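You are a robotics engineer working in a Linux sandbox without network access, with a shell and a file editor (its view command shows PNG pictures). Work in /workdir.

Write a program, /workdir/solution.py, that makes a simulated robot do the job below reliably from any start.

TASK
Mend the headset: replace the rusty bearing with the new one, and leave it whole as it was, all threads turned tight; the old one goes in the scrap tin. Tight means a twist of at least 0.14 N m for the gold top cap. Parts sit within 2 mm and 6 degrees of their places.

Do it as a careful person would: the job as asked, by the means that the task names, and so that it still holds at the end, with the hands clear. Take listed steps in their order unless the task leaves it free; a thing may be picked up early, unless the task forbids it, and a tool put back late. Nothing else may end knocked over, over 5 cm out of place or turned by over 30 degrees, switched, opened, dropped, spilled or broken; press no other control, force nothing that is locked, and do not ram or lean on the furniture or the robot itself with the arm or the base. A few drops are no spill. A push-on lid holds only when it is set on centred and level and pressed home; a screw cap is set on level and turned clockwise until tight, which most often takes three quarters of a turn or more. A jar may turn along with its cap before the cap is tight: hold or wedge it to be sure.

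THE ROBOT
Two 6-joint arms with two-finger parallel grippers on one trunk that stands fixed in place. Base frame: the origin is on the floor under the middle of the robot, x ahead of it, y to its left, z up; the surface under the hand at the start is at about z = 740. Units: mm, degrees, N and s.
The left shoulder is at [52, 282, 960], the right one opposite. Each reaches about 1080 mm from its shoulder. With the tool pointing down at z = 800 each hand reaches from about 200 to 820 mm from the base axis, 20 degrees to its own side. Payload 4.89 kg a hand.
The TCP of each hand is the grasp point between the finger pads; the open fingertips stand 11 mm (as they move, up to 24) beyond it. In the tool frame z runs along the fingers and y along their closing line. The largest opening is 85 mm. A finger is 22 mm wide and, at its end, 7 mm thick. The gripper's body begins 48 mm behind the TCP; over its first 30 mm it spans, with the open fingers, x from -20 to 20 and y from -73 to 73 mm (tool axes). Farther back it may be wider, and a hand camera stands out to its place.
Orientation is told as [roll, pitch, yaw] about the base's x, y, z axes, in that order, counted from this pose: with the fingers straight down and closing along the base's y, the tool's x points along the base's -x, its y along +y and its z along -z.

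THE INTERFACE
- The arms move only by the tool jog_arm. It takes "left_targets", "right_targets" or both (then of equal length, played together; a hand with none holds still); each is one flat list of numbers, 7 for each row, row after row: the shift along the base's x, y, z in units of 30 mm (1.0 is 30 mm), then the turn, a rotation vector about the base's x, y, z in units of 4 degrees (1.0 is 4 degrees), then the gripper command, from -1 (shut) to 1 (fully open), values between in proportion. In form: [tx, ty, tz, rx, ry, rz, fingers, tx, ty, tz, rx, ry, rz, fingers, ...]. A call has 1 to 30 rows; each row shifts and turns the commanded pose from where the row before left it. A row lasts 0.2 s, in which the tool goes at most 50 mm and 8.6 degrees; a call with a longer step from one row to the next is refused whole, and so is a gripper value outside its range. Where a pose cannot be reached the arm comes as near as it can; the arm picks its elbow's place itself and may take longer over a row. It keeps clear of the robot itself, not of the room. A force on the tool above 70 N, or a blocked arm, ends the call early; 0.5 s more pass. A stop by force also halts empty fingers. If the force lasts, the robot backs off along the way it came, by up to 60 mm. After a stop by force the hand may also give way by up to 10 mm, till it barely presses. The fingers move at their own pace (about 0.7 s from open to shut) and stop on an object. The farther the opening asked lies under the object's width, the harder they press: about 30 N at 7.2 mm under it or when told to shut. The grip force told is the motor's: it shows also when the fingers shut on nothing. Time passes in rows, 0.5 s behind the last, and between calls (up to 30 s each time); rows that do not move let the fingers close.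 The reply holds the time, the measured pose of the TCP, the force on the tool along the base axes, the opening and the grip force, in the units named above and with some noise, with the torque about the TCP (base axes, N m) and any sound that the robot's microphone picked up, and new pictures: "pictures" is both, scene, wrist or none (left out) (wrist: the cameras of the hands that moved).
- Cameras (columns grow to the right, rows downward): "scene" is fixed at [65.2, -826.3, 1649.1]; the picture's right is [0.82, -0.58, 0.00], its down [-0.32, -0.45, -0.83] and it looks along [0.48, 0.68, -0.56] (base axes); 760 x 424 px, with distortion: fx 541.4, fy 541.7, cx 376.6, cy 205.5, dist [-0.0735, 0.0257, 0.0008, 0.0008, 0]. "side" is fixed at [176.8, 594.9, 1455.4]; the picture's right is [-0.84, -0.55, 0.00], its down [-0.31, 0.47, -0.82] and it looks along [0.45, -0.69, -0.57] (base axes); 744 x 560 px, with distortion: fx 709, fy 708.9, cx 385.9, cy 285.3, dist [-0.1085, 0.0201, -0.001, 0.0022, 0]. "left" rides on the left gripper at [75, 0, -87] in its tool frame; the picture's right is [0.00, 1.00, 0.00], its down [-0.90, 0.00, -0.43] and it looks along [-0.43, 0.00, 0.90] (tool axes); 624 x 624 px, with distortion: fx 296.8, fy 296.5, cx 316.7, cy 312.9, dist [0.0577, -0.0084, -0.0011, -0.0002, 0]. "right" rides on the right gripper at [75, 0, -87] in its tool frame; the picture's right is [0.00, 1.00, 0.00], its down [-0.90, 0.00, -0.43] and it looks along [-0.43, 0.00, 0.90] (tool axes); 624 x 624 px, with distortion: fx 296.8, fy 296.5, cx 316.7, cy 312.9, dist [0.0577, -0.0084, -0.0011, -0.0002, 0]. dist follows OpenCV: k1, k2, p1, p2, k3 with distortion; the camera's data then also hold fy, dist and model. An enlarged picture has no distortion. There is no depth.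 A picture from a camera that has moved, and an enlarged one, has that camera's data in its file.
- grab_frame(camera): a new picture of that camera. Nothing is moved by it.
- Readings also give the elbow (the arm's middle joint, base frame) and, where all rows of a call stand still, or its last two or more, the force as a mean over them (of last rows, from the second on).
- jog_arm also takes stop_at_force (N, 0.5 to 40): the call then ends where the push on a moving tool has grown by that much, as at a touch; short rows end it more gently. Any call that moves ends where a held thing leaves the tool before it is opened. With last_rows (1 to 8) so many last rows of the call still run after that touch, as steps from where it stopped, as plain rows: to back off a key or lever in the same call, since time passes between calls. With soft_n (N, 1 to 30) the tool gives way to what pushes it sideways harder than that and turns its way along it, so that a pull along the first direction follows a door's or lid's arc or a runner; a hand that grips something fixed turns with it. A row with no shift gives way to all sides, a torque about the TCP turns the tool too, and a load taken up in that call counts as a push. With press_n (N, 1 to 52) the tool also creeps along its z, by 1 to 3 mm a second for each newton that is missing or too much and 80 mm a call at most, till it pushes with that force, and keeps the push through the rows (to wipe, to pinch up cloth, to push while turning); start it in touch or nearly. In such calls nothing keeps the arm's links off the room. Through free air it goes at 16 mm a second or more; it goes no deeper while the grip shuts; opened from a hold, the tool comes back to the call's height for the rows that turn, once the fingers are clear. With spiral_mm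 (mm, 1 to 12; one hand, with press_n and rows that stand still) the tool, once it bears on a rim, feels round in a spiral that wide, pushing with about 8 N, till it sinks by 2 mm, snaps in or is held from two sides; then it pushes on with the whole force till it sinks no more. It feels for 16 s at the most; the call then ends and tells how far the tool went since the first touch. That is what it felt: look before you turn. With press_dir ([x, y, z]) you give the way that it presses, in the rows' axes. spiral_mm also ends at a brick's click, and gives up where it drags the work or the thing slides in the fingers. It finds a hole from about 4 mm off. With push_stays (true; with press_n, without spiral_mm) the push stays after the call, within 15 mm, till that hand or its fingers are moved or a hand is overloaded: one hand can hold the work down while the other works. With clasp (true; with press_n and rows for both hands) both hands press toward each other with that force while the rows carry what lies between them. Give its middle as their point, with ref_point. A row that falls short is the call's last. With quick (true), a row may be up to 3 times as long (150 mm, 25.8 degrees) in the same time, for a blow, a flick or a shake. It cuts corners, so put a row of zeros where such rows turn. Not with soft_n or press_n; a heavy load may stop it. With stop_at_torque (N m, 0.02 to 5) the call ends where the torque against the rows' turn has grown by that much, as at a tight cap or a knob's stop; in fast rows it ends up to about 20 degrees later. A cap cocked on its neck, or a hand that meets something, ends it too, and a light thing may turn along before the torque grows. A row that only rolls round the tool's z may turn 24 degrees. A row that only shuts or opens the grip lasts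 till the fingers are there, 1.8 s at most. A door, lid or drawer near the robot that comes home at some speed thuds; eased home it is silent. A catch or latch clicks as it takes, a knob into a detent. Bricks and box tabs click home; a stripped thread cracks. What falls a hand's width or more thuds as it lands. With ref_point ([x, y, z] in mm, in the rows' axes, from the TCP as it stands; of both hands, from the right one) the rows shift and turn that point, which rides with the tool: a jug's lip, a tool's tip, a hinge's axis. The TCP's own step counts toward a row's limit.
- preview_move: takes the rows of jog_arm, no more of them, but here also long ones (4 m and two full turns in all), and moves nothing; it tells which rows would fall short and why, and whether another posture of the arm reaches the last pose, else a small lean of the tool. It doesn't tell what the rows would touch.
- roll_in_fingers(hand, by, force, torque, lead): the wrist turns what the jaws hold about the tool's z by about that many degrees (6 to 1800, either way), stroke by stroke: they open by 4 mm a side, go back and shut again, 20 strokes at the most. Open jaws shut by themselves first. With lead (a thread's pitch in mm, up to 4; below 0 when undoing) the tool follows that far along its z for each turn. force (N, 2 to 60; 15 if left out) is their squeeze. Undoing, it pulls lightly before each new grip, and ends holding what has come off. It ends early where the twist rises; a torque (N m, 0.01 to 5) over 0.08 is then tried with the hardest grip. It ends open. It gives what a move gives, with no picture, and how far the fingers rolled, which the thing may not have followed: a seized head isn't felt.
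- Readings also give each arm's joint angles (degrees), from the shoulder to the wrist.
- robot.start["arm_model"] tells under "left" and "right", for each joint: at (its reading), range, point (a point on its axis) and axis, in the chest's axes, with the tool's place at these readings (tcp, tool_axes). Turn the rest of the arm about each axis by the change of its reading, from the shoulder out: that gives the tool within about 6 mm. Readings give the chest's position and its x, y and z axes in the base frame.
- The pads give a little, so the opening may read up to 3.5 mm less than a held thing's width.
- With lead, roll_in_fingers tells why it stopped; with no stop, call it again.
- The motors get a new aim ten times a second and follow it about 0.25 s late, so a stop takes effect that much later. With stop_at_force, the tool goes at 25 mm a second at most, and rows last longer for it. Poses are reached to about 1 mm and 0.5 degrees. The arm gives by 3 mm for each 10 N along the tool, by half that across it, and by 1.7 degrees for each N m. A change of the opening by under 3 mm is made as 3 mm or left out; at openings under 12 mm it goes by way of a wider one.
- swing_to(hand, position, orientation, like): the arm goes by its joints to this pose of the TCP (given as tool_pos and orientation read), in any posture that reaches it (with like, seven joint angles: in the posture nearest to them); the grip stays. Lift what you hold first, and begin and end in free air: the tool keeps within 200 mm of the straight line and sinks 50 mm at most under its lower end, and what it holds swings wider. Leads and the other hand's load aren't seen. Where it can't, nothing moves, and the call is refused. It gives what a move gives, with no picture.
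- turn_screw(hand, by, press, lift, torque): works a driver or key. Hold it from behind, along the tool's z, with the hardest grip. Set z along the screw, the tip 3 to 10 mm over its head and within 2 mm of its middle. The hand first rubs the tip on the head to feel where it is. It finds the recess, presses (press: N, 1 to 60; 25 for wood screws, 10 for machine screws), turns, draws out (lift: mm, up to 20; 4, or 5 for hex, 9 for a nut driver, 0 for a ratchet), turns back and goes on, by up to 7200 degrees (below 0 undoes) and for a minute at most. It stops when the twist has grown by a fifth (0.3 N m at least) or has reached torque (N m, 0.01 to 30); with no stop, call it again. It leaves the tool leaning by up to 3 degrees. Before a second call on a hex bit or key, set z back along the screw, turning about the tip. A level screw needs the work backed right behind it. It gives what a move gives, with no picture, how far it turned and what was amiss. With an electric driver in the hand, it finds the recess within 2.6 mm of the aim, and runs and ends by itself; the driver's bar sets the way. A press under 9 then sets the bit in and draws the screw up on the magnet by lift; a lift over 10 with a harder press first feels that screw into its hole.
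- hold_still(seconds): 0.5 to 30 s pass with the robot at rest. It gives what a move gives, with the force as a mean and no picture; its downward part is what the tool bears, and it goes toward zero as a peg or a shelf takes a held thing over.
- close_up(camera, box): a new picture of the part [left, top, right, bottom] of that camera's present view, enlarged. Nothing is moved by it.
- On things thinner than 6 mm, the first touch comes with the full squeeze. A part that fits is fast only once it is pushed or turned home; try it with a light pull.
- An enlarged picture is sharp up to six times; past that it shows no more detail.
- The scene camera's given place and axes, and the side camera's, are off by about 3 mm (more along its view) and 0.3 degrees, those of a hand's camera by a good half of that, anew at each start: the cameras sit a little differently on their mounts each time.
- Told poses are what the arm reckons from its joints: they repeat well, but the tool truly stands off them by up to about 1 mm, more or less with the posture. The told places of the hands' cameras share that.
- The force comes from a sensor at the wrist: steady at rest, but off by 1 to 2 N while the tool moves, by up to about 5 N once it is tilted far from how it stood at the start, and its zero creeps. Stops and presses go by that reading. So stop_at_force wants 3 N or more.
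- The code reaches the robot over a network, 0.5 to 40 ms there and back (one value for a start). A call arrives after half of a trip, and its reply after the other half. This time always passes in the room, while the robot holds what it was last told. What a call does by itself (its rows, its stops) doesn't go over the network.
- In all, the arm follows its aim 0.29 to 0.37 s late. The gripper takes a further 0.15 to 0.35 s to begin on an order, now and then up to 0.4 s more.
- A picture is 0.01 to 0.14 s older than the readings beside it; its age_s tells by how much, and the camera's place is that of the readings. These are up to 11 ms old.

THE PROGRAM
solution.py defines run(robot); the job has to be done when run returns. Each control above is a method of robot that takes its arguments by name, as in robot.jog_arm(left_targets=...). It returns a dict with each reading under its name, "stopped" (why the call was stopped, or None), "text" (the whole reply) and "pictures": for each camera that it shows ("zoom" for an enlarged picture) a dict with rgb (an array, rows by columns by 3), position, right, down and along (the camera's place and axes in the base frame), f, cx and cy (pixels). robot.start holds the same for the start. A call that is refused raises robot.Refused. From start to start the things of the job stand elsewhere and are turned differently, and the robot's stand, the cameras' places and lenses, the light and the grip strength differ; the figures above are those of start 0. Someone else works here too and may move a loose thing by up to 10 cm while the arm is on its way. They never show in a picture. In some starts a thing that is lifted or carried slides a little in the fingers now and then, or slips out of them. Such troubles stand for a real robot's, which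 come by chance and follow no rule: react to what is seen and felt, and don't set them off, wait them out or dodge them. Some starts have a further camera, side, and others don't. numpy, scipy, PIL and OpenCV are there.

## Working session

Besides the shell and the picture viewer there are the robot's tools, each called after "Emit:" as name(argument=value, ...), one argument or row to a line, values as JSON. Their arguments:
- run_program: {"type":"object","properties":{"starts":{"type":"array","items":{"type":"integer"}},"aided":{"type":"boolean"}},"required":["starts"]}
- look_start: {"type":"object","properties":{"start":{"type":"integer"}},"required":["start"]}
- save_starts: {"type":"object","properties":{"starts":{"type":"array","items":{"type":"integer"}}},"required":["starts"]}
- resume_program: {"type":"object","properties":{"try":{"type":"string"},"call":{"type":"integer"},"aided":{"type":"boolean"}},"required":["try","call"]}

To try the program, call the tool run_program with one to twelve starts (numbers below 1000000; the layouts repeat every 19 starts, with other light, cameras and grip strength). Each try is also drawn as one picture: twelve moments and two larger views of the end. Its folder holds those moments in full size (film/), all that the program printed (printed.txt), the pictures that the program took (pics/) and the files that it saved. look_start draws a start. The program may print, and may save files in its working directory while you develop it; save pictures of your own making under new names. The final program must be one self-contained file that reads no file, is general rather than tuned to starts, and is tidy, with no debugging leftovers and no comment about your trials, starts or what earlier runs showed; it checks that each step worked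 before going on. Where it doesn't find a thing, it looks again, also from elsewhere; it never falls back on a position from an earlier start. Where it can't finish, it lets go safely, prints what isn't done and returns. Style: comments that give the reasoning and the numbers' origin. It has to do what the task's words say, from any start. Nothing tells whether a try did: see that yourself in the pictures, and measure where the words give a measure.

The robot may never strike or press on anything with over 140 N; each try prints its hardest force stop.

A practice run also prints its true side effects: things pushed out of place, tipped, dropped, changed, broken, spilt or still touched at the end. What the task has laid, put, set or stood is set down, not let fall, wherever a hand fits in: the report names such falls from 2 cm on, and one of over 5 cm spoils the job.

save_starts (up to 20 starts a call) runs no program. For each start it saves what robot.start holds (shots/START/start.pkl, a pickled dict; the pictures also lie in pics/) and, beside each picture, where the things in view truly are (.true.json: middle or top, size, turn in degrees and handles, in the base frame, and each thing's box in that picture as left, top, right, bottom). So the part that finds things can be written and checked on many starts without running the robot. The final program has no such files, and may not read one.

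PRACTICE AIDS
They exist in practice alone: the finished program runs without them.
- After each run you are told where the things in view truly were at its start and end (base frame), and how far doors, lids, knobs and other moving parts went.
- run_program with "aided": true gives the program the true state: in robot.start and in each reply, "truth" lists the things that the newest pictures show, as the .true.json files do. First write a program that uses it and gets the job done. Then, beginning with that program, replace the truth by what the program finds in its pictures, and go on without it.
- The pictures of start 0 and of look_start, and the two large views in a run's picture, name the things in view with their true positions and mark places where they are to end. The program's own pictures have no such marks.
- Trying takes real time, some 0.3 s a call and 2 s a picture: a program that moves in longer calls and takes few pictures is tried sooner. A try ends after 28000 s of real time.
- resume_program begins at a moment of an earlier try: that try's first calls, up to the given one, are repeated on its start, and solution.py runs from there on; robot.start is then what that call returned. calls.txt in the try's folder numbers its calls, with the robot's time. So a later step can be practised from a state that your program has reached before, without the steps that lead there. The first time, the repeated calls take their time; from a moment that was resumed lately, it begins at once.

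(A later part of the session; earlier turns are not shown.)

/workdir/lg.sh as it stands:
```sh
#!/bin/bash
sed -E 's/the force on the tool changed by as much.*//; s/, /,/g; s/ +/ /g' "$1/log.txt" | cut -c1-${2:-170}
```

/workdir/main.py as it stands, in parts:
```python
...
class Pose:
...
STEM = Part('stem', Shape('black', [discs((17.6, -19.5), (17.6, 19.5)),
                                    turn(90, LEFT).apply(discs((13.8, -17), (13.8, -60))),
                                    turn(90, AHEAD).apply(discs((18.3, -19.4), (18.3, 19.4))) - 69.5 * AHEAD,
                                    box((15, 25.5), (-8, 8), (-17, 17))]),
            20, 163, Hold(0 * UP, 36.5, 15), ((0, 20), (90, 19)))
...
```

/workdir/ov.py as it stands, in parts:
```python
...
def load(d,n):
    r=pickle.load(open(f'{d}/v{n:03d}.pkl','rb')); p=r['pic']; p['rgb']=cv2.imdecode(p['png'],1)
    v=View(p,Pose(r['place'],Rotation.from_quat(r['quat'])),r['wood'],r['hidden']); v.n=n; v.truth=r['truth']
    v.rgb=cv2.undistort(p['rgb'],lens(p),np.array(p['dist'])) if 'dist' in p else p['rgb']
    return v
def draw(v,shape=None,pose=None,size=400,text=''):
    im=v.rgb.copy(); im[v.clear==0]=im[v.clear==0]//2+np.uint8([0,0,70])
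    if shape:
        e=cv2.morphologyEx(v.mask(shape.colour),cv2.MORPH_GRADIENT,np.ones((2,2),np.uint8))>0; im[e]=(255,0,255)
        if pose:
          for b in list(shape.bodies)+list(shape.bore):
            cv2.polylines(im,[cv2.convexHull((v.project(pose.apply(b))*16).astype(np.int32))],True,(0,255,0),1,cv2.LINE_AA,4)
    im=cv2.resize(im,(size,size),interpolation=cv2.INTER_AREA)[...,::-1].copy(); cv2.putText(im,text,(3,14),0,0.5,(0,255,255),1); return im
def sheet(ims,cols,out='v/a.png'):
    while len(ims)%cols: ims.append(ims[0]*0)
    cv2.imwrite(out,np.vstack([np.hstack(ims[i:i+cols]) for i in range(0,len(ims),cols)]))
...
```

```bash
cd /workdir && ./lg.sh runs/020_start33 190 | grep -E "DROPPED|< recognise|< recover|< press_stack|RAISED|< tell|< plan_rel|passed its" | cut -c1-190; cat raw.py; cat ov.py
```

```text
 8.8 c10 < recognise (<[538.3 -33.7 761.8] yaw1.5 tilt0.0> 0.92) v7 TRUE [538. -37. 762.] yaw0.0 tilt0
 96.2 c68 < plan_release <[364.3 77.1 771.7] yaw-0.1 tilt0.0> 
 102.4 c70 !!!! DROPPED near [-169.6 1.6 224.9]
 102.4 c70 < set_down RAISED Slipped()
 102.4 c70 < lay_aside RAISED Slipped()
 107.3 c76 < recognise (<[377.3 102.8 747.3] yaw0.3 tilt0.0> 0.99) v12 TRUE [377. 102. 741.] yaw88.0 tilt0
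 107.3 c76 < recover 
 111.9 c79 < recognise (<[376.9 102.5 743.5] yaw1.3 tilt0.0> 1.00) v13 TRUE [377. 102. 741.] yaw88.0 tilt0
 122.4 c85 < plan_release <[362.8 77.1 768.3] yaw-0.1 tilt0.0> 
 144.2 c97 < plan_release <[424.2 2.1 768.7] yaw-0.1 tilt0.0> 
 148.0 c99 !!!! DROPPED near [-131. -72.8 218.4]
 148.0 c99 < set_down RAISED Slipped()
 148.0 c99 < lay_aside RAISED Slipped()
 153.7 c105 < recognise (<[412.6 45.4 753.5] yaw146.1 tilt0.0> 0.00) v17 TRUE [460.8 8.6 760. ] yaw-33.0 tilt180
 158.9 c108 < recognise (<[232.3 18.8 837.5] yaw84.2 tilt0.0> 0.00) v19 TRUE [460.8 8.6 760. ] yaw-33.0 tilt180
 158.9 c109 < recognise (<[413.5 52.1 750.6] yaw145.0 tilt0.0> 0.00) v20 TRUE [460.8 8.6 760. ] yaw-33.0 tilt180
 158.9 c110 < recognise (<[345.8 223.5 793.9] yaw19.3 tilt0.0> 0.00) v21 TRUE [460.8 8.6 760. ] yaw-33.0 tilt180
 170.2 c113 < recognise (<[234.3 52.9 843.6] yaw85.7 tilt0.0> 0.00) v23 TRUE [460.8 8.6 760. ] yaw-33.0 tilt180
 170.2 c114 < recognise (<[415.5 35.6 744.7] yaw148.2 tilt0.0> 0.00) v24 TRUE [460.8 8.6 760. ] yaw-33.0 tilt180
 170.2 c115 < recognise (<[ 339. -215. 802.1] yaw-22.3 tilt0.0> 0.00) v25 TRUE [460.8 8.6 760. ] yaw-33.0 tilt180
 177.5 c118 < recognise (<[439.5 48.8 726.2] yaw143.1 tilt0.0> 0.00) v27 TRUE [460.8 8.6 760. ] yaw-33.0 tilt180
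 181.8 c121 < recognise (<[428.7 42. 582.5] yaw153.9 tilt28.0> 0.00) v29 TRUE [460.8 8.6 760. ] yaw-33.0 tilt180
 181.8 c122 < recognise (<[ 294.4 -212. 630.4] yaw19.7 tilt0.0> 0.00) v30 TRUE [460.8 8.6 760. ] yaw-33.0 tilt180
 190.0 c125 < recognise (<[239.6 98.2 862.9] yaw84.4 tilt0.0> 0.00) v32 TRUE [460.8 8.6 760. ] yaw-33.0 tilt180
 190.0 c126 < recognise (<[237.2 141.2 854.4] yaw84.2 tilt0.0> 0.00) v33 TRUE [460.8 8.6 760. ] yaw-33.0 tilt180
 190.0 c127 < recognise (<[ 238.2 -100.5 855.4] yaw-83.4 tilt0.0> 0.00) v34 TRUE [460.8 8.6 760. ] yaw-33.0 tilt180
 190.0 c128 < recognise (<[ 229. -155.7 824.9] yaw86.3 tilt0.0> 0.00) v35 TRUE [460.8 8.6 760. ] yaw-33.0 tilt180
 205.5 c131 < recognise (<[233.5 18.6 842.8] yaw84.4 tilt0.0> 0.00) v37 TRUE [460.8 8.6 760. ] yaw-33.0 tilt180
 205.5 c132 < recognise (<[413.6 52.7 749.5] yaw145.1 tilt0.0> 0.00) v38 TRUE [460.8 8.6 760. ] yaw-33.0 tilt180
 205.5 c133 < recognise (<[ 238.9 -186.6 858. ] yaw-83.5 tilt0.0> 0.00) v39 TRUE [460.8 8.6 760. ] yaw-33.0 tilt180
 205.5 c134 < recognise (<[ 225.6 -299.7 814.3] yaw86.6 tilt0.0> 0.00) v40 TRUE [460.8 8.6 760. ] yaw-33.0 tilt180
 222.8 c137 < recognise (<[238.1 248.6 857.4] yaw84.4 tilt0.0> 0.00) v42 TRUE [460.8 8.6 760. ] yaw-33.0 tilt180
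 222.8 c138 < recognise (<[239.5 193.8 861.9] yaw84.6 tilt0.0> 0.00) v43 TRUE [460.8 8.6 760. ] yaw-33.0 tilt180
 222.8 c139 < recognise (<[234.6 -14.6 845.4] yaw-83.7 tilt0.0> 0.00) v44 TRUE [460.8 8.6 760. ] yaw-33.0 tilt180
 222.8 c140 < recognise (<[224.9 -24.1 814. ] yaw86.6 tilt0.0> 0.00) v45 TRUE [460.8 8.6 760. ] yaw-33.0 tilt180
 238.3 c143 < recognise (<[158.6 167.6 930.4] yaw55.9 tilt0.0> 0.00) v47 TRUE [460.8 8.6 760. ] yaw-33.0 tilt180
 238.3 c144 < recognise (<[ 192.8 -177. 930.4] yaw-41.6 tilt0.0> 0.00) v48 TRUE [460.8 8.6 760. ] yaw-33.0 tilt180
 238.3 c145 < recognise (<[122.9 51.4 930.4] yaw-123.3 tilt0.0> 0.00) v49 TRUE [460.8 8.6 760. ] yaw-33.0 tilt180
 238.3 c146 < recognise (<[118.8 -41.9 930.4] yaw131.3 tilt0.0> 0.00) v50 TRUE [460.8 8.6 760. ] yaw-33.0 tilt180
 254.3 c149 < recognise (<[407.6 44.6 760.4] yaw147.1 tilt0.0> 0.86) v52 TRUE [460.8 8.6 760. ] yaw-33.0 tilt180
 254.3 c149 < recover 
 261.2 c152 < recognise (<[415.7 38.8 754.8] yaw147.3 tilt0.0> 0.95) v53 TRUE [460.8 8.6 760. ] yaw-33.0 tilt180
 265.6 c154 < recognise (<[414.1 40. 756.4] yaw147.2 tilt0.0> 0.94) v54 TRUE [460.8 8.6 760. ] yaw-33.0 tilt180
 270.4 c156 < tell_stem_side <[414.1 40. 756.4] yaw147.2 tilt0.0> v55 TRUE [460.8 8.6 760. ] yaw-33.0 tilt180
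 280.7 c162 < plan_release <[412.2 -18. 774. ] yaw179.9 tilt21.2> 
 312.0 c176 < plan_release <[423.1 152.1 766.2] yaw-0.1 tilt0.0> 
 315.9 c178 !!!! DROPPED near [-132.2 77.1 179.2]
 315.9 c178 < set_down RAISED Slipped()
 315.9 c178 < lay_aside RAISED Slipped()
 321.9 c184 < recognise (<[424.7 154.3 742.2] yaw1.7 tilt0.0> 0.86) v59 TRUE [421. 154. 747.] yaw-3.0 tilt0
 321.9 c184 < recover 
 326.4 c187 < recognise (<[421.7 153.8 747.9] yaw0.5 tilt0.0> 0.95) v60 TRUE [421. 154. 747.] yaw-3.0 tilt0
 329.0 c189 < recognise (<[421.6 153.5 747.9] yaw1.1 tilt0.0> 0.96) v61 TRUE [421. 154. 747.] yaw-3.0 tilt0
 339.3 c195 < plan_release <[424. 152.1 765.8] yaw-0.1 tilt0.0> 
 359.2 c207 < plan_release <[354.4 192.1 764.5] yaw-0.1 tilt0.0> 
 364.2 c209 !!!! DROPPED near [-201. 116.9 105.7]
 364.2 c209 < set_down RAISED Slipped()
 364.2 c209 < lay_aside RAISED Slipped()
 370.3 c215 < recognise (<[234. 145.5 992.9] yaw29.9 tilt75.5> 0.00) v65 TRUE [352. 188. 746.] yaw-2.0 tilt0
 370.3 c216 < recognise (<[233.9 242.7 993.1] yaw62.0 tilt75.5> 0.00) v66 TRUE [352. 188. 746.] yaw-2.0 tilt0
 370.3 c217 < recognise (<[353.9 189.2 746.1] yaw2.9 tilt0.0> 0.98) v67 TRUE [352. 188. 746.] yaw-2.0 tilt0
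 370.3 c217 < recover 
 377.3 c220 < recognise (<[352. 188.3 746.1] yaw0.2 tilt0.0> 0.96) v68 TRUE [352. 188. 746.] yaw-2.0 tilt0
 387.0 c226 < plan_release <[354.5 192.1 763.9] yaw-0.1 tilt0.0> 
 410.3 c241 < plan_release <[629.9 -90.1 771.7] yaw-0.1 tilt0.0> 
 413.8 c243 !!!! DROPPED near [ 44.7 -99. 217.3]
 413.8 c243 < scrap RAISED Slipped()
 418.7 c249 < recognise (<[ 827.6 -344.5 601.5] yaw-173.9 tilt65.5> 0.00) v72 TRUE [617. -16. 744.] yaw-7.0 tilt0
 418.7 c250 < recognise (<[698.9 -47.5 611.2] yaw135.7 tilt90.0> 0.00) v73 TRUE [617. -16. 744.] yaw-7.0 tilt0
 418.7 c251 < recognise (<[ 711. -321.1 680.7] yaw-56.1 tilt90.0> 0.00) v74 TRUE [617. -16. 744.] yaw-7.0 tilt0
 418.7 c252 < recognise (<[617.7 -15.9 748.4] yaw2.7 tilt0.0> 0.92) v75 TRUE [617. -16. 744.] yaw-7.0 tilt0
 418.7 c252 < recover 
 430.9 c255 < recognise (<[617.1 -15.5 744.4] yaw-21.1 tilt0.0> 0.78) v76 TRUE [617. -16. 744.] yaw-7.0 tilt0
 441.2 c261 < plan_release <[628.9 -90.1 770.6] yaw-0.1 tilt0.0> 
 459.1 c273 < recognise (<[538.3 -36.9 762.3] yaw-0.1 tilt0.0> 0.93) v80 TRUE [538. -37. 762.] yaw0.0 tilt0
 471.9 c281 !!!! DROPPED near [ -16.9 -112. 181. ]
 471.9 c281 < bring_over RAISED Slipped()
 471.9 c281 < slide_on RAISED Slipped()
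 486.2 c290 < press_stack 115.24 
 488.1 c293 < recognise (<[538.4 -34.7 763.6] yaw1.7 tilt0.0> 0.91) v83 TRUE [538. -36. 762.] yaw-2.0 tilt0
 488.1 c293 < recover 
 492.6 c296 < recognise (<[537.8 -36.1 762.2] yaw1.8 tilt0.0> 0.94) v84 TRUE [538. -36. 762.] yaw-2.0 tilt0
 520.1 c313 < press_stack 119.74 
 524.6 c316 < recognise (<[354.6 192.1 746.1] yaw3.1 tilt0.0> 0.96) v87 TRUE [355. 192. 746.] yaw-2.0 tilt0
 537.4 c324 !!!! DROPPED near [-200.4 117. 214.6]
 537.4 c324 < bring_over RAISED Slipped()
 537.4 c324 < slide_on RAISED Slipped()
 542.5 c330 < recognise (<[390.5 172.7 750.8] yaw0.1 tilt0.0> 0.96) v90 TRUE [389. 172. 746.] yaw-63.0 tilt180
 542.5 c330 < recover 
 547.2 c333 < recognise (<[389.3 172. 746.1] yaw-0.3 tilt180.0> 0.95) v91 TRUE [389. 172. 746.] yaw-63.0 tilt180
 564.2 c340 < plan_release <[370.1 239.7 771.9] yaw-0.1 tilt50.0> 
 603.4 c350 < plan_release <[ 483.6 -106.4 771.9] yaw-0.1 tilt50.0> 
 620.3 c358 < recognise (<[ 539.9 -119.4 748.7] yaw128.0 tilt3.3> 0.96) v93 TRUE [ 539. -120. 746.] yaw91.0 tilt180
 625.2 c360 < recognise (<[ 539.6 -119.6 746.1] yaw-0.2 tilt180.0> 0.95) v94 TRUE [ 539. -120. 746.] yaw91.0 tilt180
 646.1 c367 < plan_release <[419.2 276.3 766.3] yaw-0.1 tilt50.0> 
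 684.9 c376 < plan_release <[439.8 246.7 766.3] yaw-15.1 tilt50.0> 
 719.3 c385 < plan_release <[ 485.7 -111.5 766.3] yaw14.9 tilt50.0> 
 736.3 c393 < recognise (<[ 486.7 -115.4 748.8] yaw-81.4 tilt130.6> 0.00) v96 TRUE [ 483. -116. 746.] yaw181.0 tilt0
 740.4 c396 < recognise (<[ 483.7 -115.5 746.1] yaw2.3 tilt0.0> 0.98) v98 TRUE [ 483. -116. 746.] yaw181.0 tilt0
 743.7 c398 < recognise (<[ 483.1 -116.3 746.1] yaw-0.7 tilt0.0> 0.97) v99 TRUE [ 483. -116. 746.] yaw181.0 tilt0
 772.7 c416 < press_stack 128.81 
 776.6 c419 < recognise (<[425.1 151.6 747.9] yaw0.7 tilt0.0> 0.95) v102 TRUE [425. 151. 747.] yaw-3.0 tilt0
 789.9 c427 !!!! DROPPED near [-98.1 72.4 216. ]
 789.9 c427 < bring_over RAISED Slipped()
 789.9 c427 < slide_on RAISED Slipped()
 804.9 c436 < press_stack 128.58 
 806.7 c439 < recognise (<[618.8 -82.1 726.5] yaw68.7 tilt0.0> 0.00) v105 TRUE [497. 138. 751.] yaw8.0 tilt12
 810.0 c442 < recognise (<[499. 142.6 746.1] yaw2.9 tilt12.2> 0.90) v107 TRUE [497. 138. 751.] yaw8.0 tilt12
 810.0 c442 < recover 
 815.1 c445 < recognise (<[498.1 138.7 750.6] yaw2.0 tilt11.9> 0.95) v108 TRUE [497. 138. 751.] yaw8.0 tilt12
 817.7 c447 < recognise (<[498.1 138.3 750.7] yaw5.3 tilt11.7> 0.95) v109 TRUE [497. 138. 751.] yaw8.0 tilt12
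 846.0 c465 < press_stack 143.68 
 850.1 c468 < recognise (<[430.3 -16.9 760.4] yaw-0.5 tilt0.0> 0.95) v112 TRUE [365. -16.4 760. ] yaw179.0 tilt180
 855.5 c470 < recognise (<[429.5 -17.1 760.4] yaw-0.6 tilt0.0> 0.97) v113 TRUE [365. -16.4 760. ] yaw179.0 tilt180
 859.8 c472 < tell_stem_side <[429.5 -17.1 760.4] yaw-0.6 tilt180.0> v114 TRUE [365. -16.4 760. ] yaw179.0 tilt180
 870.8 c479 < plan_release <[405.5 179.4 789.9] yaw-13.6 tilt53.1> 
 876.7 c481 !!!! DROPPED near [-149.8 104.7 239.6]
 876.7 c481 < set_down RAISED Slipped()
 876.7 c481 < lay_aside RAISED Slipped()
 876.7 c481 < bring_over RAISED Slipped()
 876.7 c481 < slide_on RAISED Slipped()
 883.2 c487 < recognise (<[240.8 220.4 905. ] yaw86.5 tilt0.0> 0.00) v117 TRUE [357.9 332.1 760. ] yaw39.0 tilt0
 883.2 c488 < recognise (<[359.6 335.5 755.6] yaw39.7 tilt0.0> 0.89) v118 TRUE [357.9 332.1 760. ] yaw39.0 tilt0
 883.2 c488 < recover 
 893.3 c491 < recognise (<[358.4 331.7 760.4] yaw38.9 tilt0.0> 0.94) v119 TRUE [357.9 332.1 760. ] yaw39.0 tilt0
 896.4 c493 < recognise (<[358.6 331.9 760.4] yaw39.0 tilt0.0> 0.94) v120 TRUE [357.9 332.1 760. ] yaw39.0 tilt0
 900.7 c495 < tell_stem_side <[358.6 331.9 760.4] yaw39.0 tilt0.0> v121 TRUE [357.9 332.1 760. ] yaw39.0 tilt0
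 929.4 c513 < press_stack 183.98 
 936.6 c519 < recognise (<[362.8 78.2 752.1] yaw1.9 tilt0.0> 0.99) v125 TRUE [363. 78. 750.] yaw89.0 tilt0
 950.8 c527 !!!! DROPPED near [-192.5 2.9 152. ]
 950.8 c527 < bring_over RAISED Slipped()
 950.8 c527 < screw_on RAISED Slipped()
 955.5 c533 < recognise (<[363.9 78.3 754. ] yaw0.2 tilt0.0> 0.99) v128 TRUE [363. 78. 750.] yaw96.0 tilt0
 955.5 c533 < recover 
 960.2 c536 < recognise (<[394.9 101.8 744.9] yaw-51.2 tilt29.0> 0.98) v129 TRUE [399. 108. 750.] yaw94.0 tilt26
 966.0 c538 < recognise (<[404.1 112. 741.6] yaw4.9 tilt0.0> 0.99) v130 TRUE [403. 111. 741.] yaw98.0 tilt0
 971.2 c540 < recognise (<[403.3 111.4 743.2] yaw0.3 tilt0.0> 0.99) v131 TRUE [403. 111. 741.] yaw98.0 tilt0
 978.8 c544 . l 1 [403.8,111.1,768.8] [0.3,0.0,15.2] F [0.0,0.4,1.4] Tz 0.05 w 34.8 j6 40.4 STOP stopped in row 1 (left hand): the force on the tool passed its limit at 70 N (the readings ar
 980.3 c545 < pick_up RAISED Slipped()
 987.1 c551 < recognise (<[401.7 120.1 745.4] yaw-3.7 tilt0.0> 0.99) v133 TRUE [402. 119. 741.] yaw78.0 tilt0
 987.1 c551 < recover 
 993.1 c554 < recognise (<[402.1 119.5 741.6] yaw1.3 tilt0.0> 0.99) v134 TRUE [402. 119. 741.] yaw78.0 tilt0
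import sys
from ov import *
d,cols,size=sys.argv[1],int(sys.argv[2]),int(sys.argv[3]); g=float(sys.argv[4])
ims=[]
for a in sys.argv[5:]:
    for n in range(int(a.split('-')[0]),int(a.split('-')[-1])+1):
        v=load(d,n); im=(255*(v.rgb/255.)**g).astype(np.uint8)
        im=cv2.resize(im,(size,size),interpolation=cv2.INTER_AREA)[...,::-1].copy(); cv2.putText(im,str(n),(3,14),0,0.5,(0,255,255),1); ims.append(im)
sheet(ims,cols)
# ov.py rundir cols size n1 n2 ... : overlays of the best/last fit of each view
import sys,pickle,os,glob
from main import *
import main
SH={s.colour:s for s in [p.shape for p in (CAP,STEM,SLEEVE,COVER,RUSTY,NEW)]+[TIN]}
PT={p.shape.colour:p for p in (CAP,STEM,SLEEVE,COVER,RUSTY,NEW)}
def load(d,n):
    r=pickle.load(open(f'{d}/v{n:03d}.pkl','rb')); p=r['pic']; p['rgb']=cv2.imdecode(p['png'],1)
    v=View(p,Pose(r['place'],Rotation.from_quat(r['quat'])),r['wood'],r['hidden']); v.n=n; v.truth=r['truth']
    v.rgb=cv2.undistort(p['rgb'],lens(p),np.array(p['dist'])) if 'dist' in p else p['rgb']
    return v
def draw(v,shape=None,pose=None,size=400,text=''):
    im=v.rgb.copy(); im[v.clear==0]=im[v.clear==0]//2+np.uint8([0,0,70])
    if shape:
        e=cv2.morphologyEx(v.mask(shape.colour),cv2.MORPH_GRADIENT,np.ones((2,2),np.uint8))>0; im[e]=(255,0,255)
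        if pose:
          for b in list(shape.bodies)+list(shape.bore):
            cv2.polylines(im,[cv2.convexHull((v.project(pose.apply(b))*16).astype(np.int32))],True,(0,255,0),1,cv2.LINE_AA,4)
    im=cv2.resize(im,(size,size),interpolation=cv2.INTER_AREA)[...,::-1].copy(); cv2.putText(im,text,(3,14),0,0.5,(0,255,255),1); return im
def sheet(ims,cols,out='v/a.png'):
    while len(ims)%cols: ims.append(ims[0]*0)
    cv2.imwrite(out,np.vstack([np.hstack(ims[i:i+cols]) for i in range(0,len(ims),cols)]))
if __name__=='__main__':
    d,cols,size=sys.argv[1],int(sys.argv[2]),int(sys.argv[3]); F=[l.split() for l in open(d+'/fits.txt')]
    ns=[]
    for a in sys.argv[4:]: ns+=list(range(int(a.split('-')[0]),int(a.split('-')[-1])+1))
    ims=[]
    for n in ns or range(1,len(glob.glob(d+'/v*.pkl'))+1):
        if not os.path.exists(f'{d}/v{n:03d}.pkl'): continue
        v=load(d,n); f=[x for x in F if int(x[0])==n]
        if f:
            x=max(f,key=lambda x:float(x[-1])); q=np.array(x[3:],float); po=Pose(q[:3],Rotation.from_quat(q[3:7])); ims.append(draw(v,PT[x[1]].shown(po) if x[1] in PT else SH[x[1]],po,size,f'{n} {x[1]} {x[-1]} t{po.tilt:.0f}'))
        else: ims.append(draw(v,size=size,text=str(n)))
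    sheet(ims,cols)
```

```bash
cd /workdir && for f in runs/0{0,1}*/log.txt; do if grep -q "left the tool" $f; then echo "== $f"; grep -B3 "left the tool" $f | sed -E 's/, /,/g; s/ +/ /g' | cut -c1-190; fi; done 2>/dev/null | head -70; grep -l "left the tool" runs/*/printed.txt
```

```text
== runs/013_start0/log.txt
 333.2 c216 < check_grip True v31 a0.96 grip <[-0.7 0. -7.1] yaw0.2 tilt0.3> abs <[449.9 27.3 802.2] yaw0.3 tilt0.4> TRUE [449. 27. 805.] yaw0.0 tilt1
 333.2 c216 > slide_on stem
 333.2 c216 > bring_over stem
 334.7 c217 . r 10 [459.7,23.5,956.7] [0.2,0.1,0.1] F [0.6,0.1,0.8] Tz 0.0 w 0.0 j6 34.8 STOP stopped in row 5 (right hand): the held thing left the tool; the commanded pose is now the measu
== runs/013_start15/log.txt
 182.8 c123 > see_tin [ 425. -215. 740.]
 182.8 c124 < see_tin True v17 a0.85 <[ 426.8 -217.9 740.8] yaw51.0 tilt0.0> [([426.0,-217.0,744.0],-129.0),([426.0,-217.0,754.0],-129.0)]
 182.8 c124 > set_down rusty bearing <[ 424.8 -215. 770.9] yaw-0.3 tilt0.0> 46
 184.4 c125 . r 3 [424.4,-214.3,816.0] [0.0,0.2,-0.5] F [0.3,0.1,-0.4] Tz 0.03 w 4.5 j6 11.2 STOP stopped in row 3 (right hand): the held thing left the tool; the commanded pose is now the m
--
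 228.9 c171 . r 1 [538.6,-336.7,798.1] [0.1,0.0,-0.2] F [-0.5,0.0,0.3] Tz 0.02 w 54.8 j6 -6.0 
 230.6 c172 . r 5 {'stop_at_force': 5} [538.9,-336.9,784.7] [0.1,0.0,-0.2] F [0.3,0.3,0.2] Tz 0.03 w 54.8 j6 -6.0 
 232.5 c173 . r 1 [538.9,-336.9,784.7] [0.1,-0.1,-0.2] F [0.5,0.1,0.3] Tz 0.03 w 41.2 j6 -6.0 
 234.0 c174 . r 4 [538.6,-336.9,829.9] [0.1,-0.2,-0.2] F [0.1,-0.6,-0.5] Tz 0.02 w 30.0 j6 -6.0 STOP stopped in row 4 (right hand): the held thing left the tool; the commanded pose is now th
--
 248.0 c187 < check_grip True v42 a0.94 grip <[ -0.1 0. -25. ] yaw0.2 tilt0.4> abs <[ 538.2 -337.9 804.5] yaw0.0 tilt0.2> TRUE [ 538. -338. 803.] yaw0.0 tilt0
 248.0 c187 > slide_on new bearing
 248.0 c187 > bring_over new bearing
 248.7 c188 . r 7 [537.7,-337.5,837.8] [0.1,-0.3,-0.2] F [-0.2,1.2,-0.6] Tz 0.02 w 0.0 j6 -6.1 STOP stopped in row 1 (right hand): the held thing left the tool; the commanded pose is now the
== runs/013_start4/log.txt
 205.9 c139 . l 1 [838.2,-36.4,797.0] [0.0,-0.1,0.0] F [-0.1,0.4,0.4] Tz 0.0 w 55.5 j6 21.8 
 207.6 c140 . l 5 {'stop_at_force': 5} [837.9,-36.2,783.7] [0.0,-0.2,0.0] F [-0.3,0.3,0.6] Tz 0.0 w 55.5 j6 21.8 
 209.7 c141 . l 1 [837.8,-36.3,783.7] [0.0,-0.2,0.0] F [-0.3,0.1,0.6] Tz 0.01 w 41.0 j6 21.8 
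 211.1 c142 . l 4 [837.9,-36.4,828.0] [0.0,-0.3,0.0] F [0.0,0.2,-0.5] Tz -0.03 w 30.8 j6 21.8 STOP stopped in row 4 (left hand): the held thing left the tool; the commanded pose is now the m
--
 226.5 c155 < check_grip True v25 a0.97 grip <[ 0.4 -0. -23.3] yaw-28.0 tilt0.5> abs <[832.5 -38.9 805.8] yaw0.8 tilt14.8> TRUE [832. -40. 807.] yaw-5.0 tilt15
 226.5 c155 > slide_on new bearing
 226.5 c155 > bring_over new bearing
 228.8 c156 . l 11 [843.1,61.4,960.0] [1.8,-5.8,11.7] F [-0.4,0.1,-0.1] Tz -0.03 w 13.3 j6 28.5 STOP stopped in row 8 (left hand): the held thing left the tool; the commanded pose is now the
== runs/017_start0/log.txt
 103.1 c68 < plan_release <[495.9 -78.7 773. ] yaw-0.0 tilt0.0> 
 103.1 c68 > set_down gold top cap <[495.9 -78.7 773. ] yaw-0.0 tilt0.0> 44.50
 110.0 c69 . r 30 [495.0,-78.5,818.4] [-0.1,0.1,0.7] F [0.0,-0.2,-0.1] Tz -0.02 w 34.5 j6 23.5 
 111.2 c70 . r 9 {'stop_at_force': 8} [495.8,-77.8,802.4] [-0.2,0.2,0.7] F [0.4,-0.2,0.4] Tz 0.0 w 0.0 j6 23.5 STOP stopped in row 4 (right hand): the held thing left the tool; the commanded
== runs/017_start15/log.txt
 240.1 c164 . r 1 [554.5,-225.4,886.5] [0.0,0.0,0.2] F [1.0,0.9,-0.4] Tz 0.01 w 36.5 j6 6.6 
 241.7 c165 . r 8 {'stop_at_force': 8} [554.7,-225.3,885.0] [0.1,-0.1,0.2] F [0.4,0.3,-0.2] Tz 0.01 w 36.5 j6 6.6 STOP stopped in row 6 (right hand): the force on the tool changed by as much
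 244.0 c166 . r 10 {'stop_at_force': 16} [555.0,-224.9,884.1] [-0.1,-0.4,0.3] F [0.3,0.6,6.3] Tz 0.0 w 28.0 j6 6.7 STOP stopped in row 9 (right hand): the force on the tool changed by as muc
 244.7 c167 . r 1 [553.9,-225.6,887.6] [0.0,-0.3,0.2] F [-0.1,0.3,-0.6] Tz 0.01 w 36.5 j6 6.7 STOP stopped in row 1 (right hand): the held thing left the tool; the commanded pose is now the 
--
 252.3 c172 . r 4 {'stop_at_force': 8} [455.2,-59.4,789.1] [-0.1,0.0,-0.3] F [0.0,0.4,-0.2] Tz 0.03 w 59.2 j6 28.2 
 254.7 c173 . r 9 {'stop_at_force': 5} [455.0,-59.7,763.7] [-0.1,0.0,-0.3] F [0.0,0.4,1.1] Tz 0.04 w 59.2 j6 28.2 
 256.5 c174 . r 1 [455.0,-59.7,763.7] [-0.1,0.0,-0.3] F [0.1,0.3,1.0] Tz 0.04 w 45.5 j6 28.2 
 258.2 c175 . r 4 [454.9,-59.6,808.6] [-0.1,0.0,-0.3] F [0.1,0.9,-0.3] Tz 0.03 w 31.2 j6 28.2 STOP stopped in row 4 (right hand): the held thing left the tool; the commanded pose is now the 
== runs/017_start20/log.txt
 373.1 c243 . r 3 {'stop_at_force': 8} [736.0,-84.1,792.7] [-0.1,0.1,0.3] F [0.4,0.1,0.4] Tz 0.0 w 48.4 j6 15.9 
 375.8 c244 . r 10 {'stop_at_force': 5} [736.5,-83.8,764.9] [-0.1,0.1,0.3] F [0.3,0.7,0.4] Tz -0.01 w 48.4 j6 15.9 
 376.8 c245 . r 1 [736.7,-83.8,766.3] [0.0,0.1,0.3] F [-0.4,0.6,3.0] Tz -0.01 w 34.7 j6 15.9 STOP stopped in row 1 (right hand): the force on the tool passed its limit at 70 N (the readings 
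 377.7 c246 . r 4 [736.9,-83.4,791.2] [0.0,0.1,0.3] F [0.4,0.1,-0.5] Tz -0.02 w 34.4 j6 15.9 STOP stopped in row 3 (right hand): the held thing left the tool; the commanded pose is now the m
== runs/019_start20/log.txt
 376.8 c1 . r 1 [736.6,-83.8,765.2] [-0.1,0.1,0.3] F [0.3,0.4,0.2] Tz 0.0 w 48.4 j6 15.9 
 377.8 c2 . r 1 [736.5,-83.8,765.9] [-0.1,0.1,0.3] F [-0.3,0.3,1.8] Tz -0.01 w 34.4 j6 15.9 STOP stopped in row 1 (right hand): the force on the tool passed its limit at 70 N (the readings a
 378.6 c3 . r 3 [736.4,-83.8,765.8] [-0.1,0.1,0.3] F [0.0,0.0,0.3] Tz -0.01 w 34.1 j6 15.9 STOP stopped in row 3 (right hand): the held thing left the tool; the commanded pose is now the mea
runs/009_start0/printed.txt
runs/009_start3/printed.txt
runs/009_start6/printed.txt
runs/009_start9/printed.txt
runs/019_start20/printed.txt
```

```bash
cd /workdir && python3 - <<'EOF'
from ov import *
ims=[]
for d,ns in (('runs/020_start22',(17,19,22)),('runs/020_start24',(21,23,24)),('runs/020_start31',(19,20,21)),('runs/020_start33',(16,17,53))):
    F=[l.split() for l in open(d+'/fits.txt')]
    for n in ns:
        v=load(d,n); f=[x for x in F if int(x[0])==n]
        if f:
            x=max(f,key=lambda x:float(x[-1])); q=np.array(x[3:],float); po=Pose(q[:3],Rotation.from_quat(q[3:7])); ims.append(draw(v,STEM.shape,po,400,f'{d[-2:]} {n} {x[-1]} t{po.tilt:.0f}'))
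        else: ims.append(draw(v,STEM.shape,size=400,text=str(n)))
sheet(ims,3)
EOF
```

```text
(no output)
```

View /workdir/v/a.png

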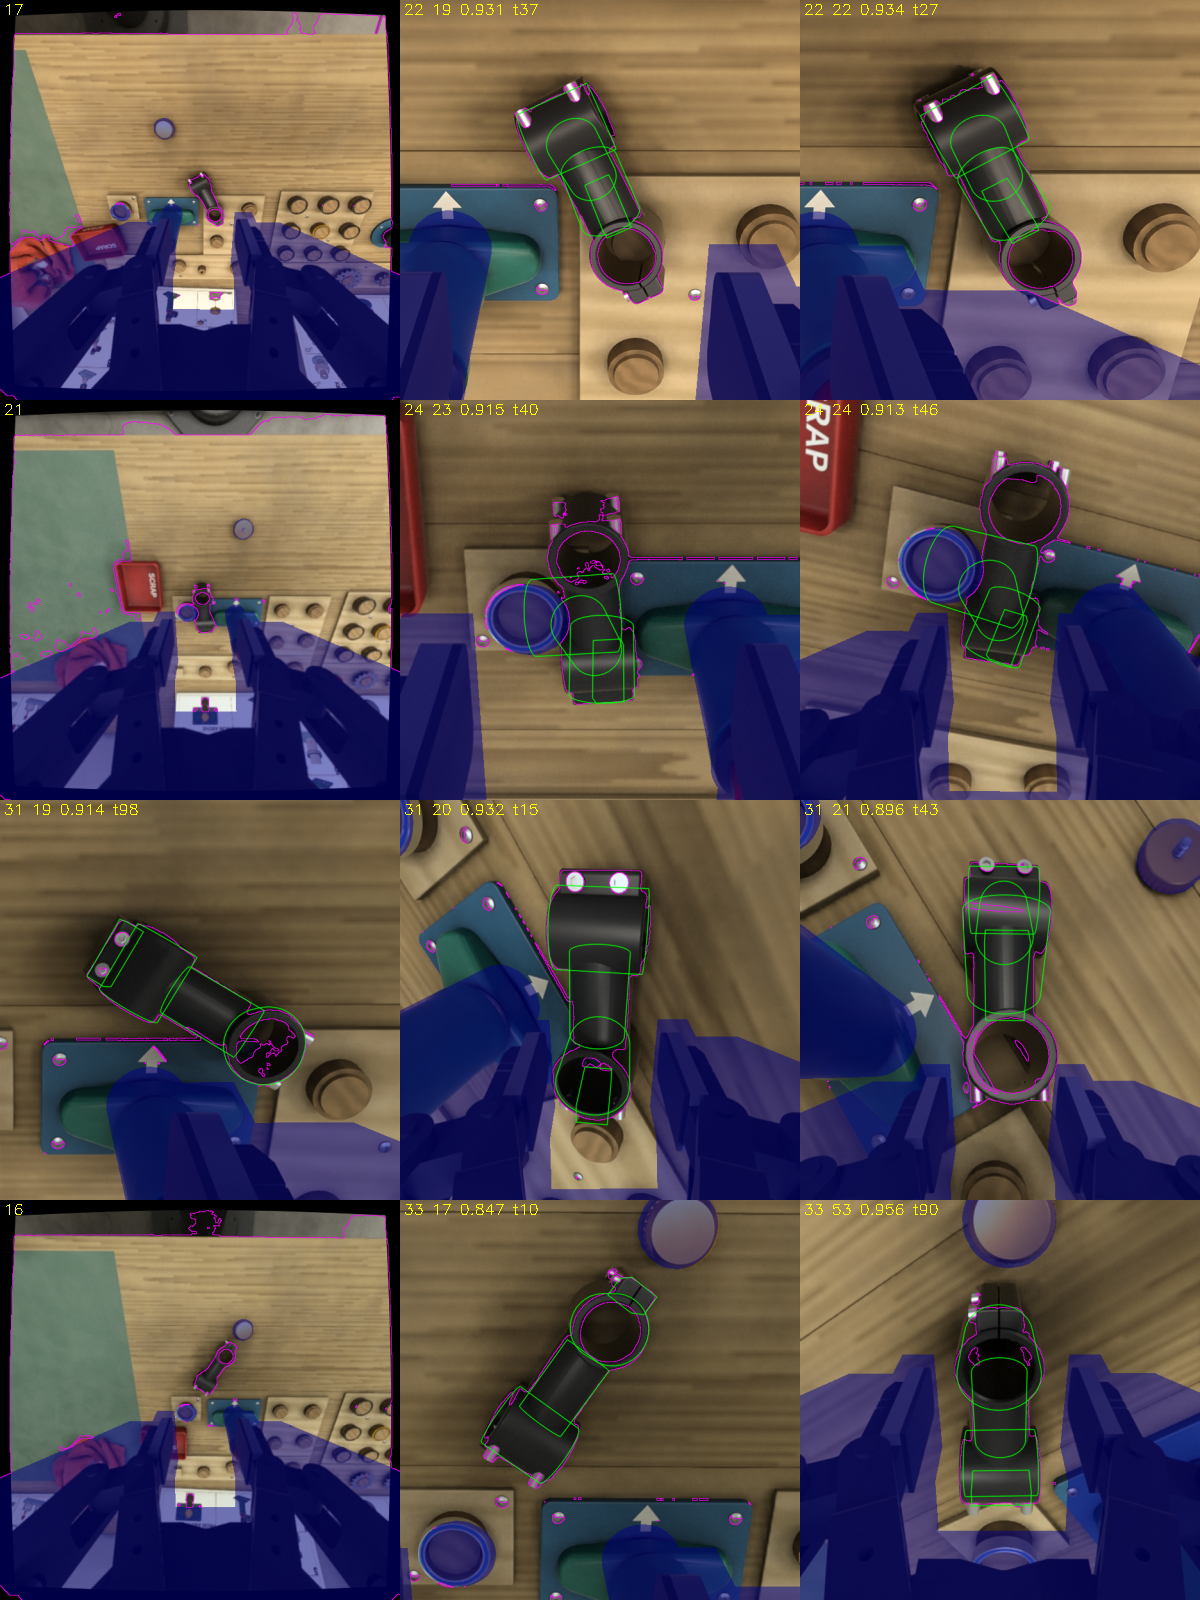

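```bash
cd /workdir && python3 - <<'EOF'
from ov import *
ims=[]
for d,ns in (('runs/020_start33',(55,114,121,91,94,98,129,131)),('runs/020_start31',(14,15)),('runs/020_start24',(17,18))):
    for n in ns:
        v=load(d,n); im=cv2.resize((255*(v.rgb/255.)**0.8).astype(np.uint8),(400,400),interpolation=cv2.INTER_AREA)[...,::-1].copy(); cv2.putText(im,f'{d[-2:]} {n} {v.rgb.shape[0]}',(3,14),0,0.5,(0,255,255),1); ims.append(im)
sheet(ims,4)
EOF
```

```text
(no output)
```

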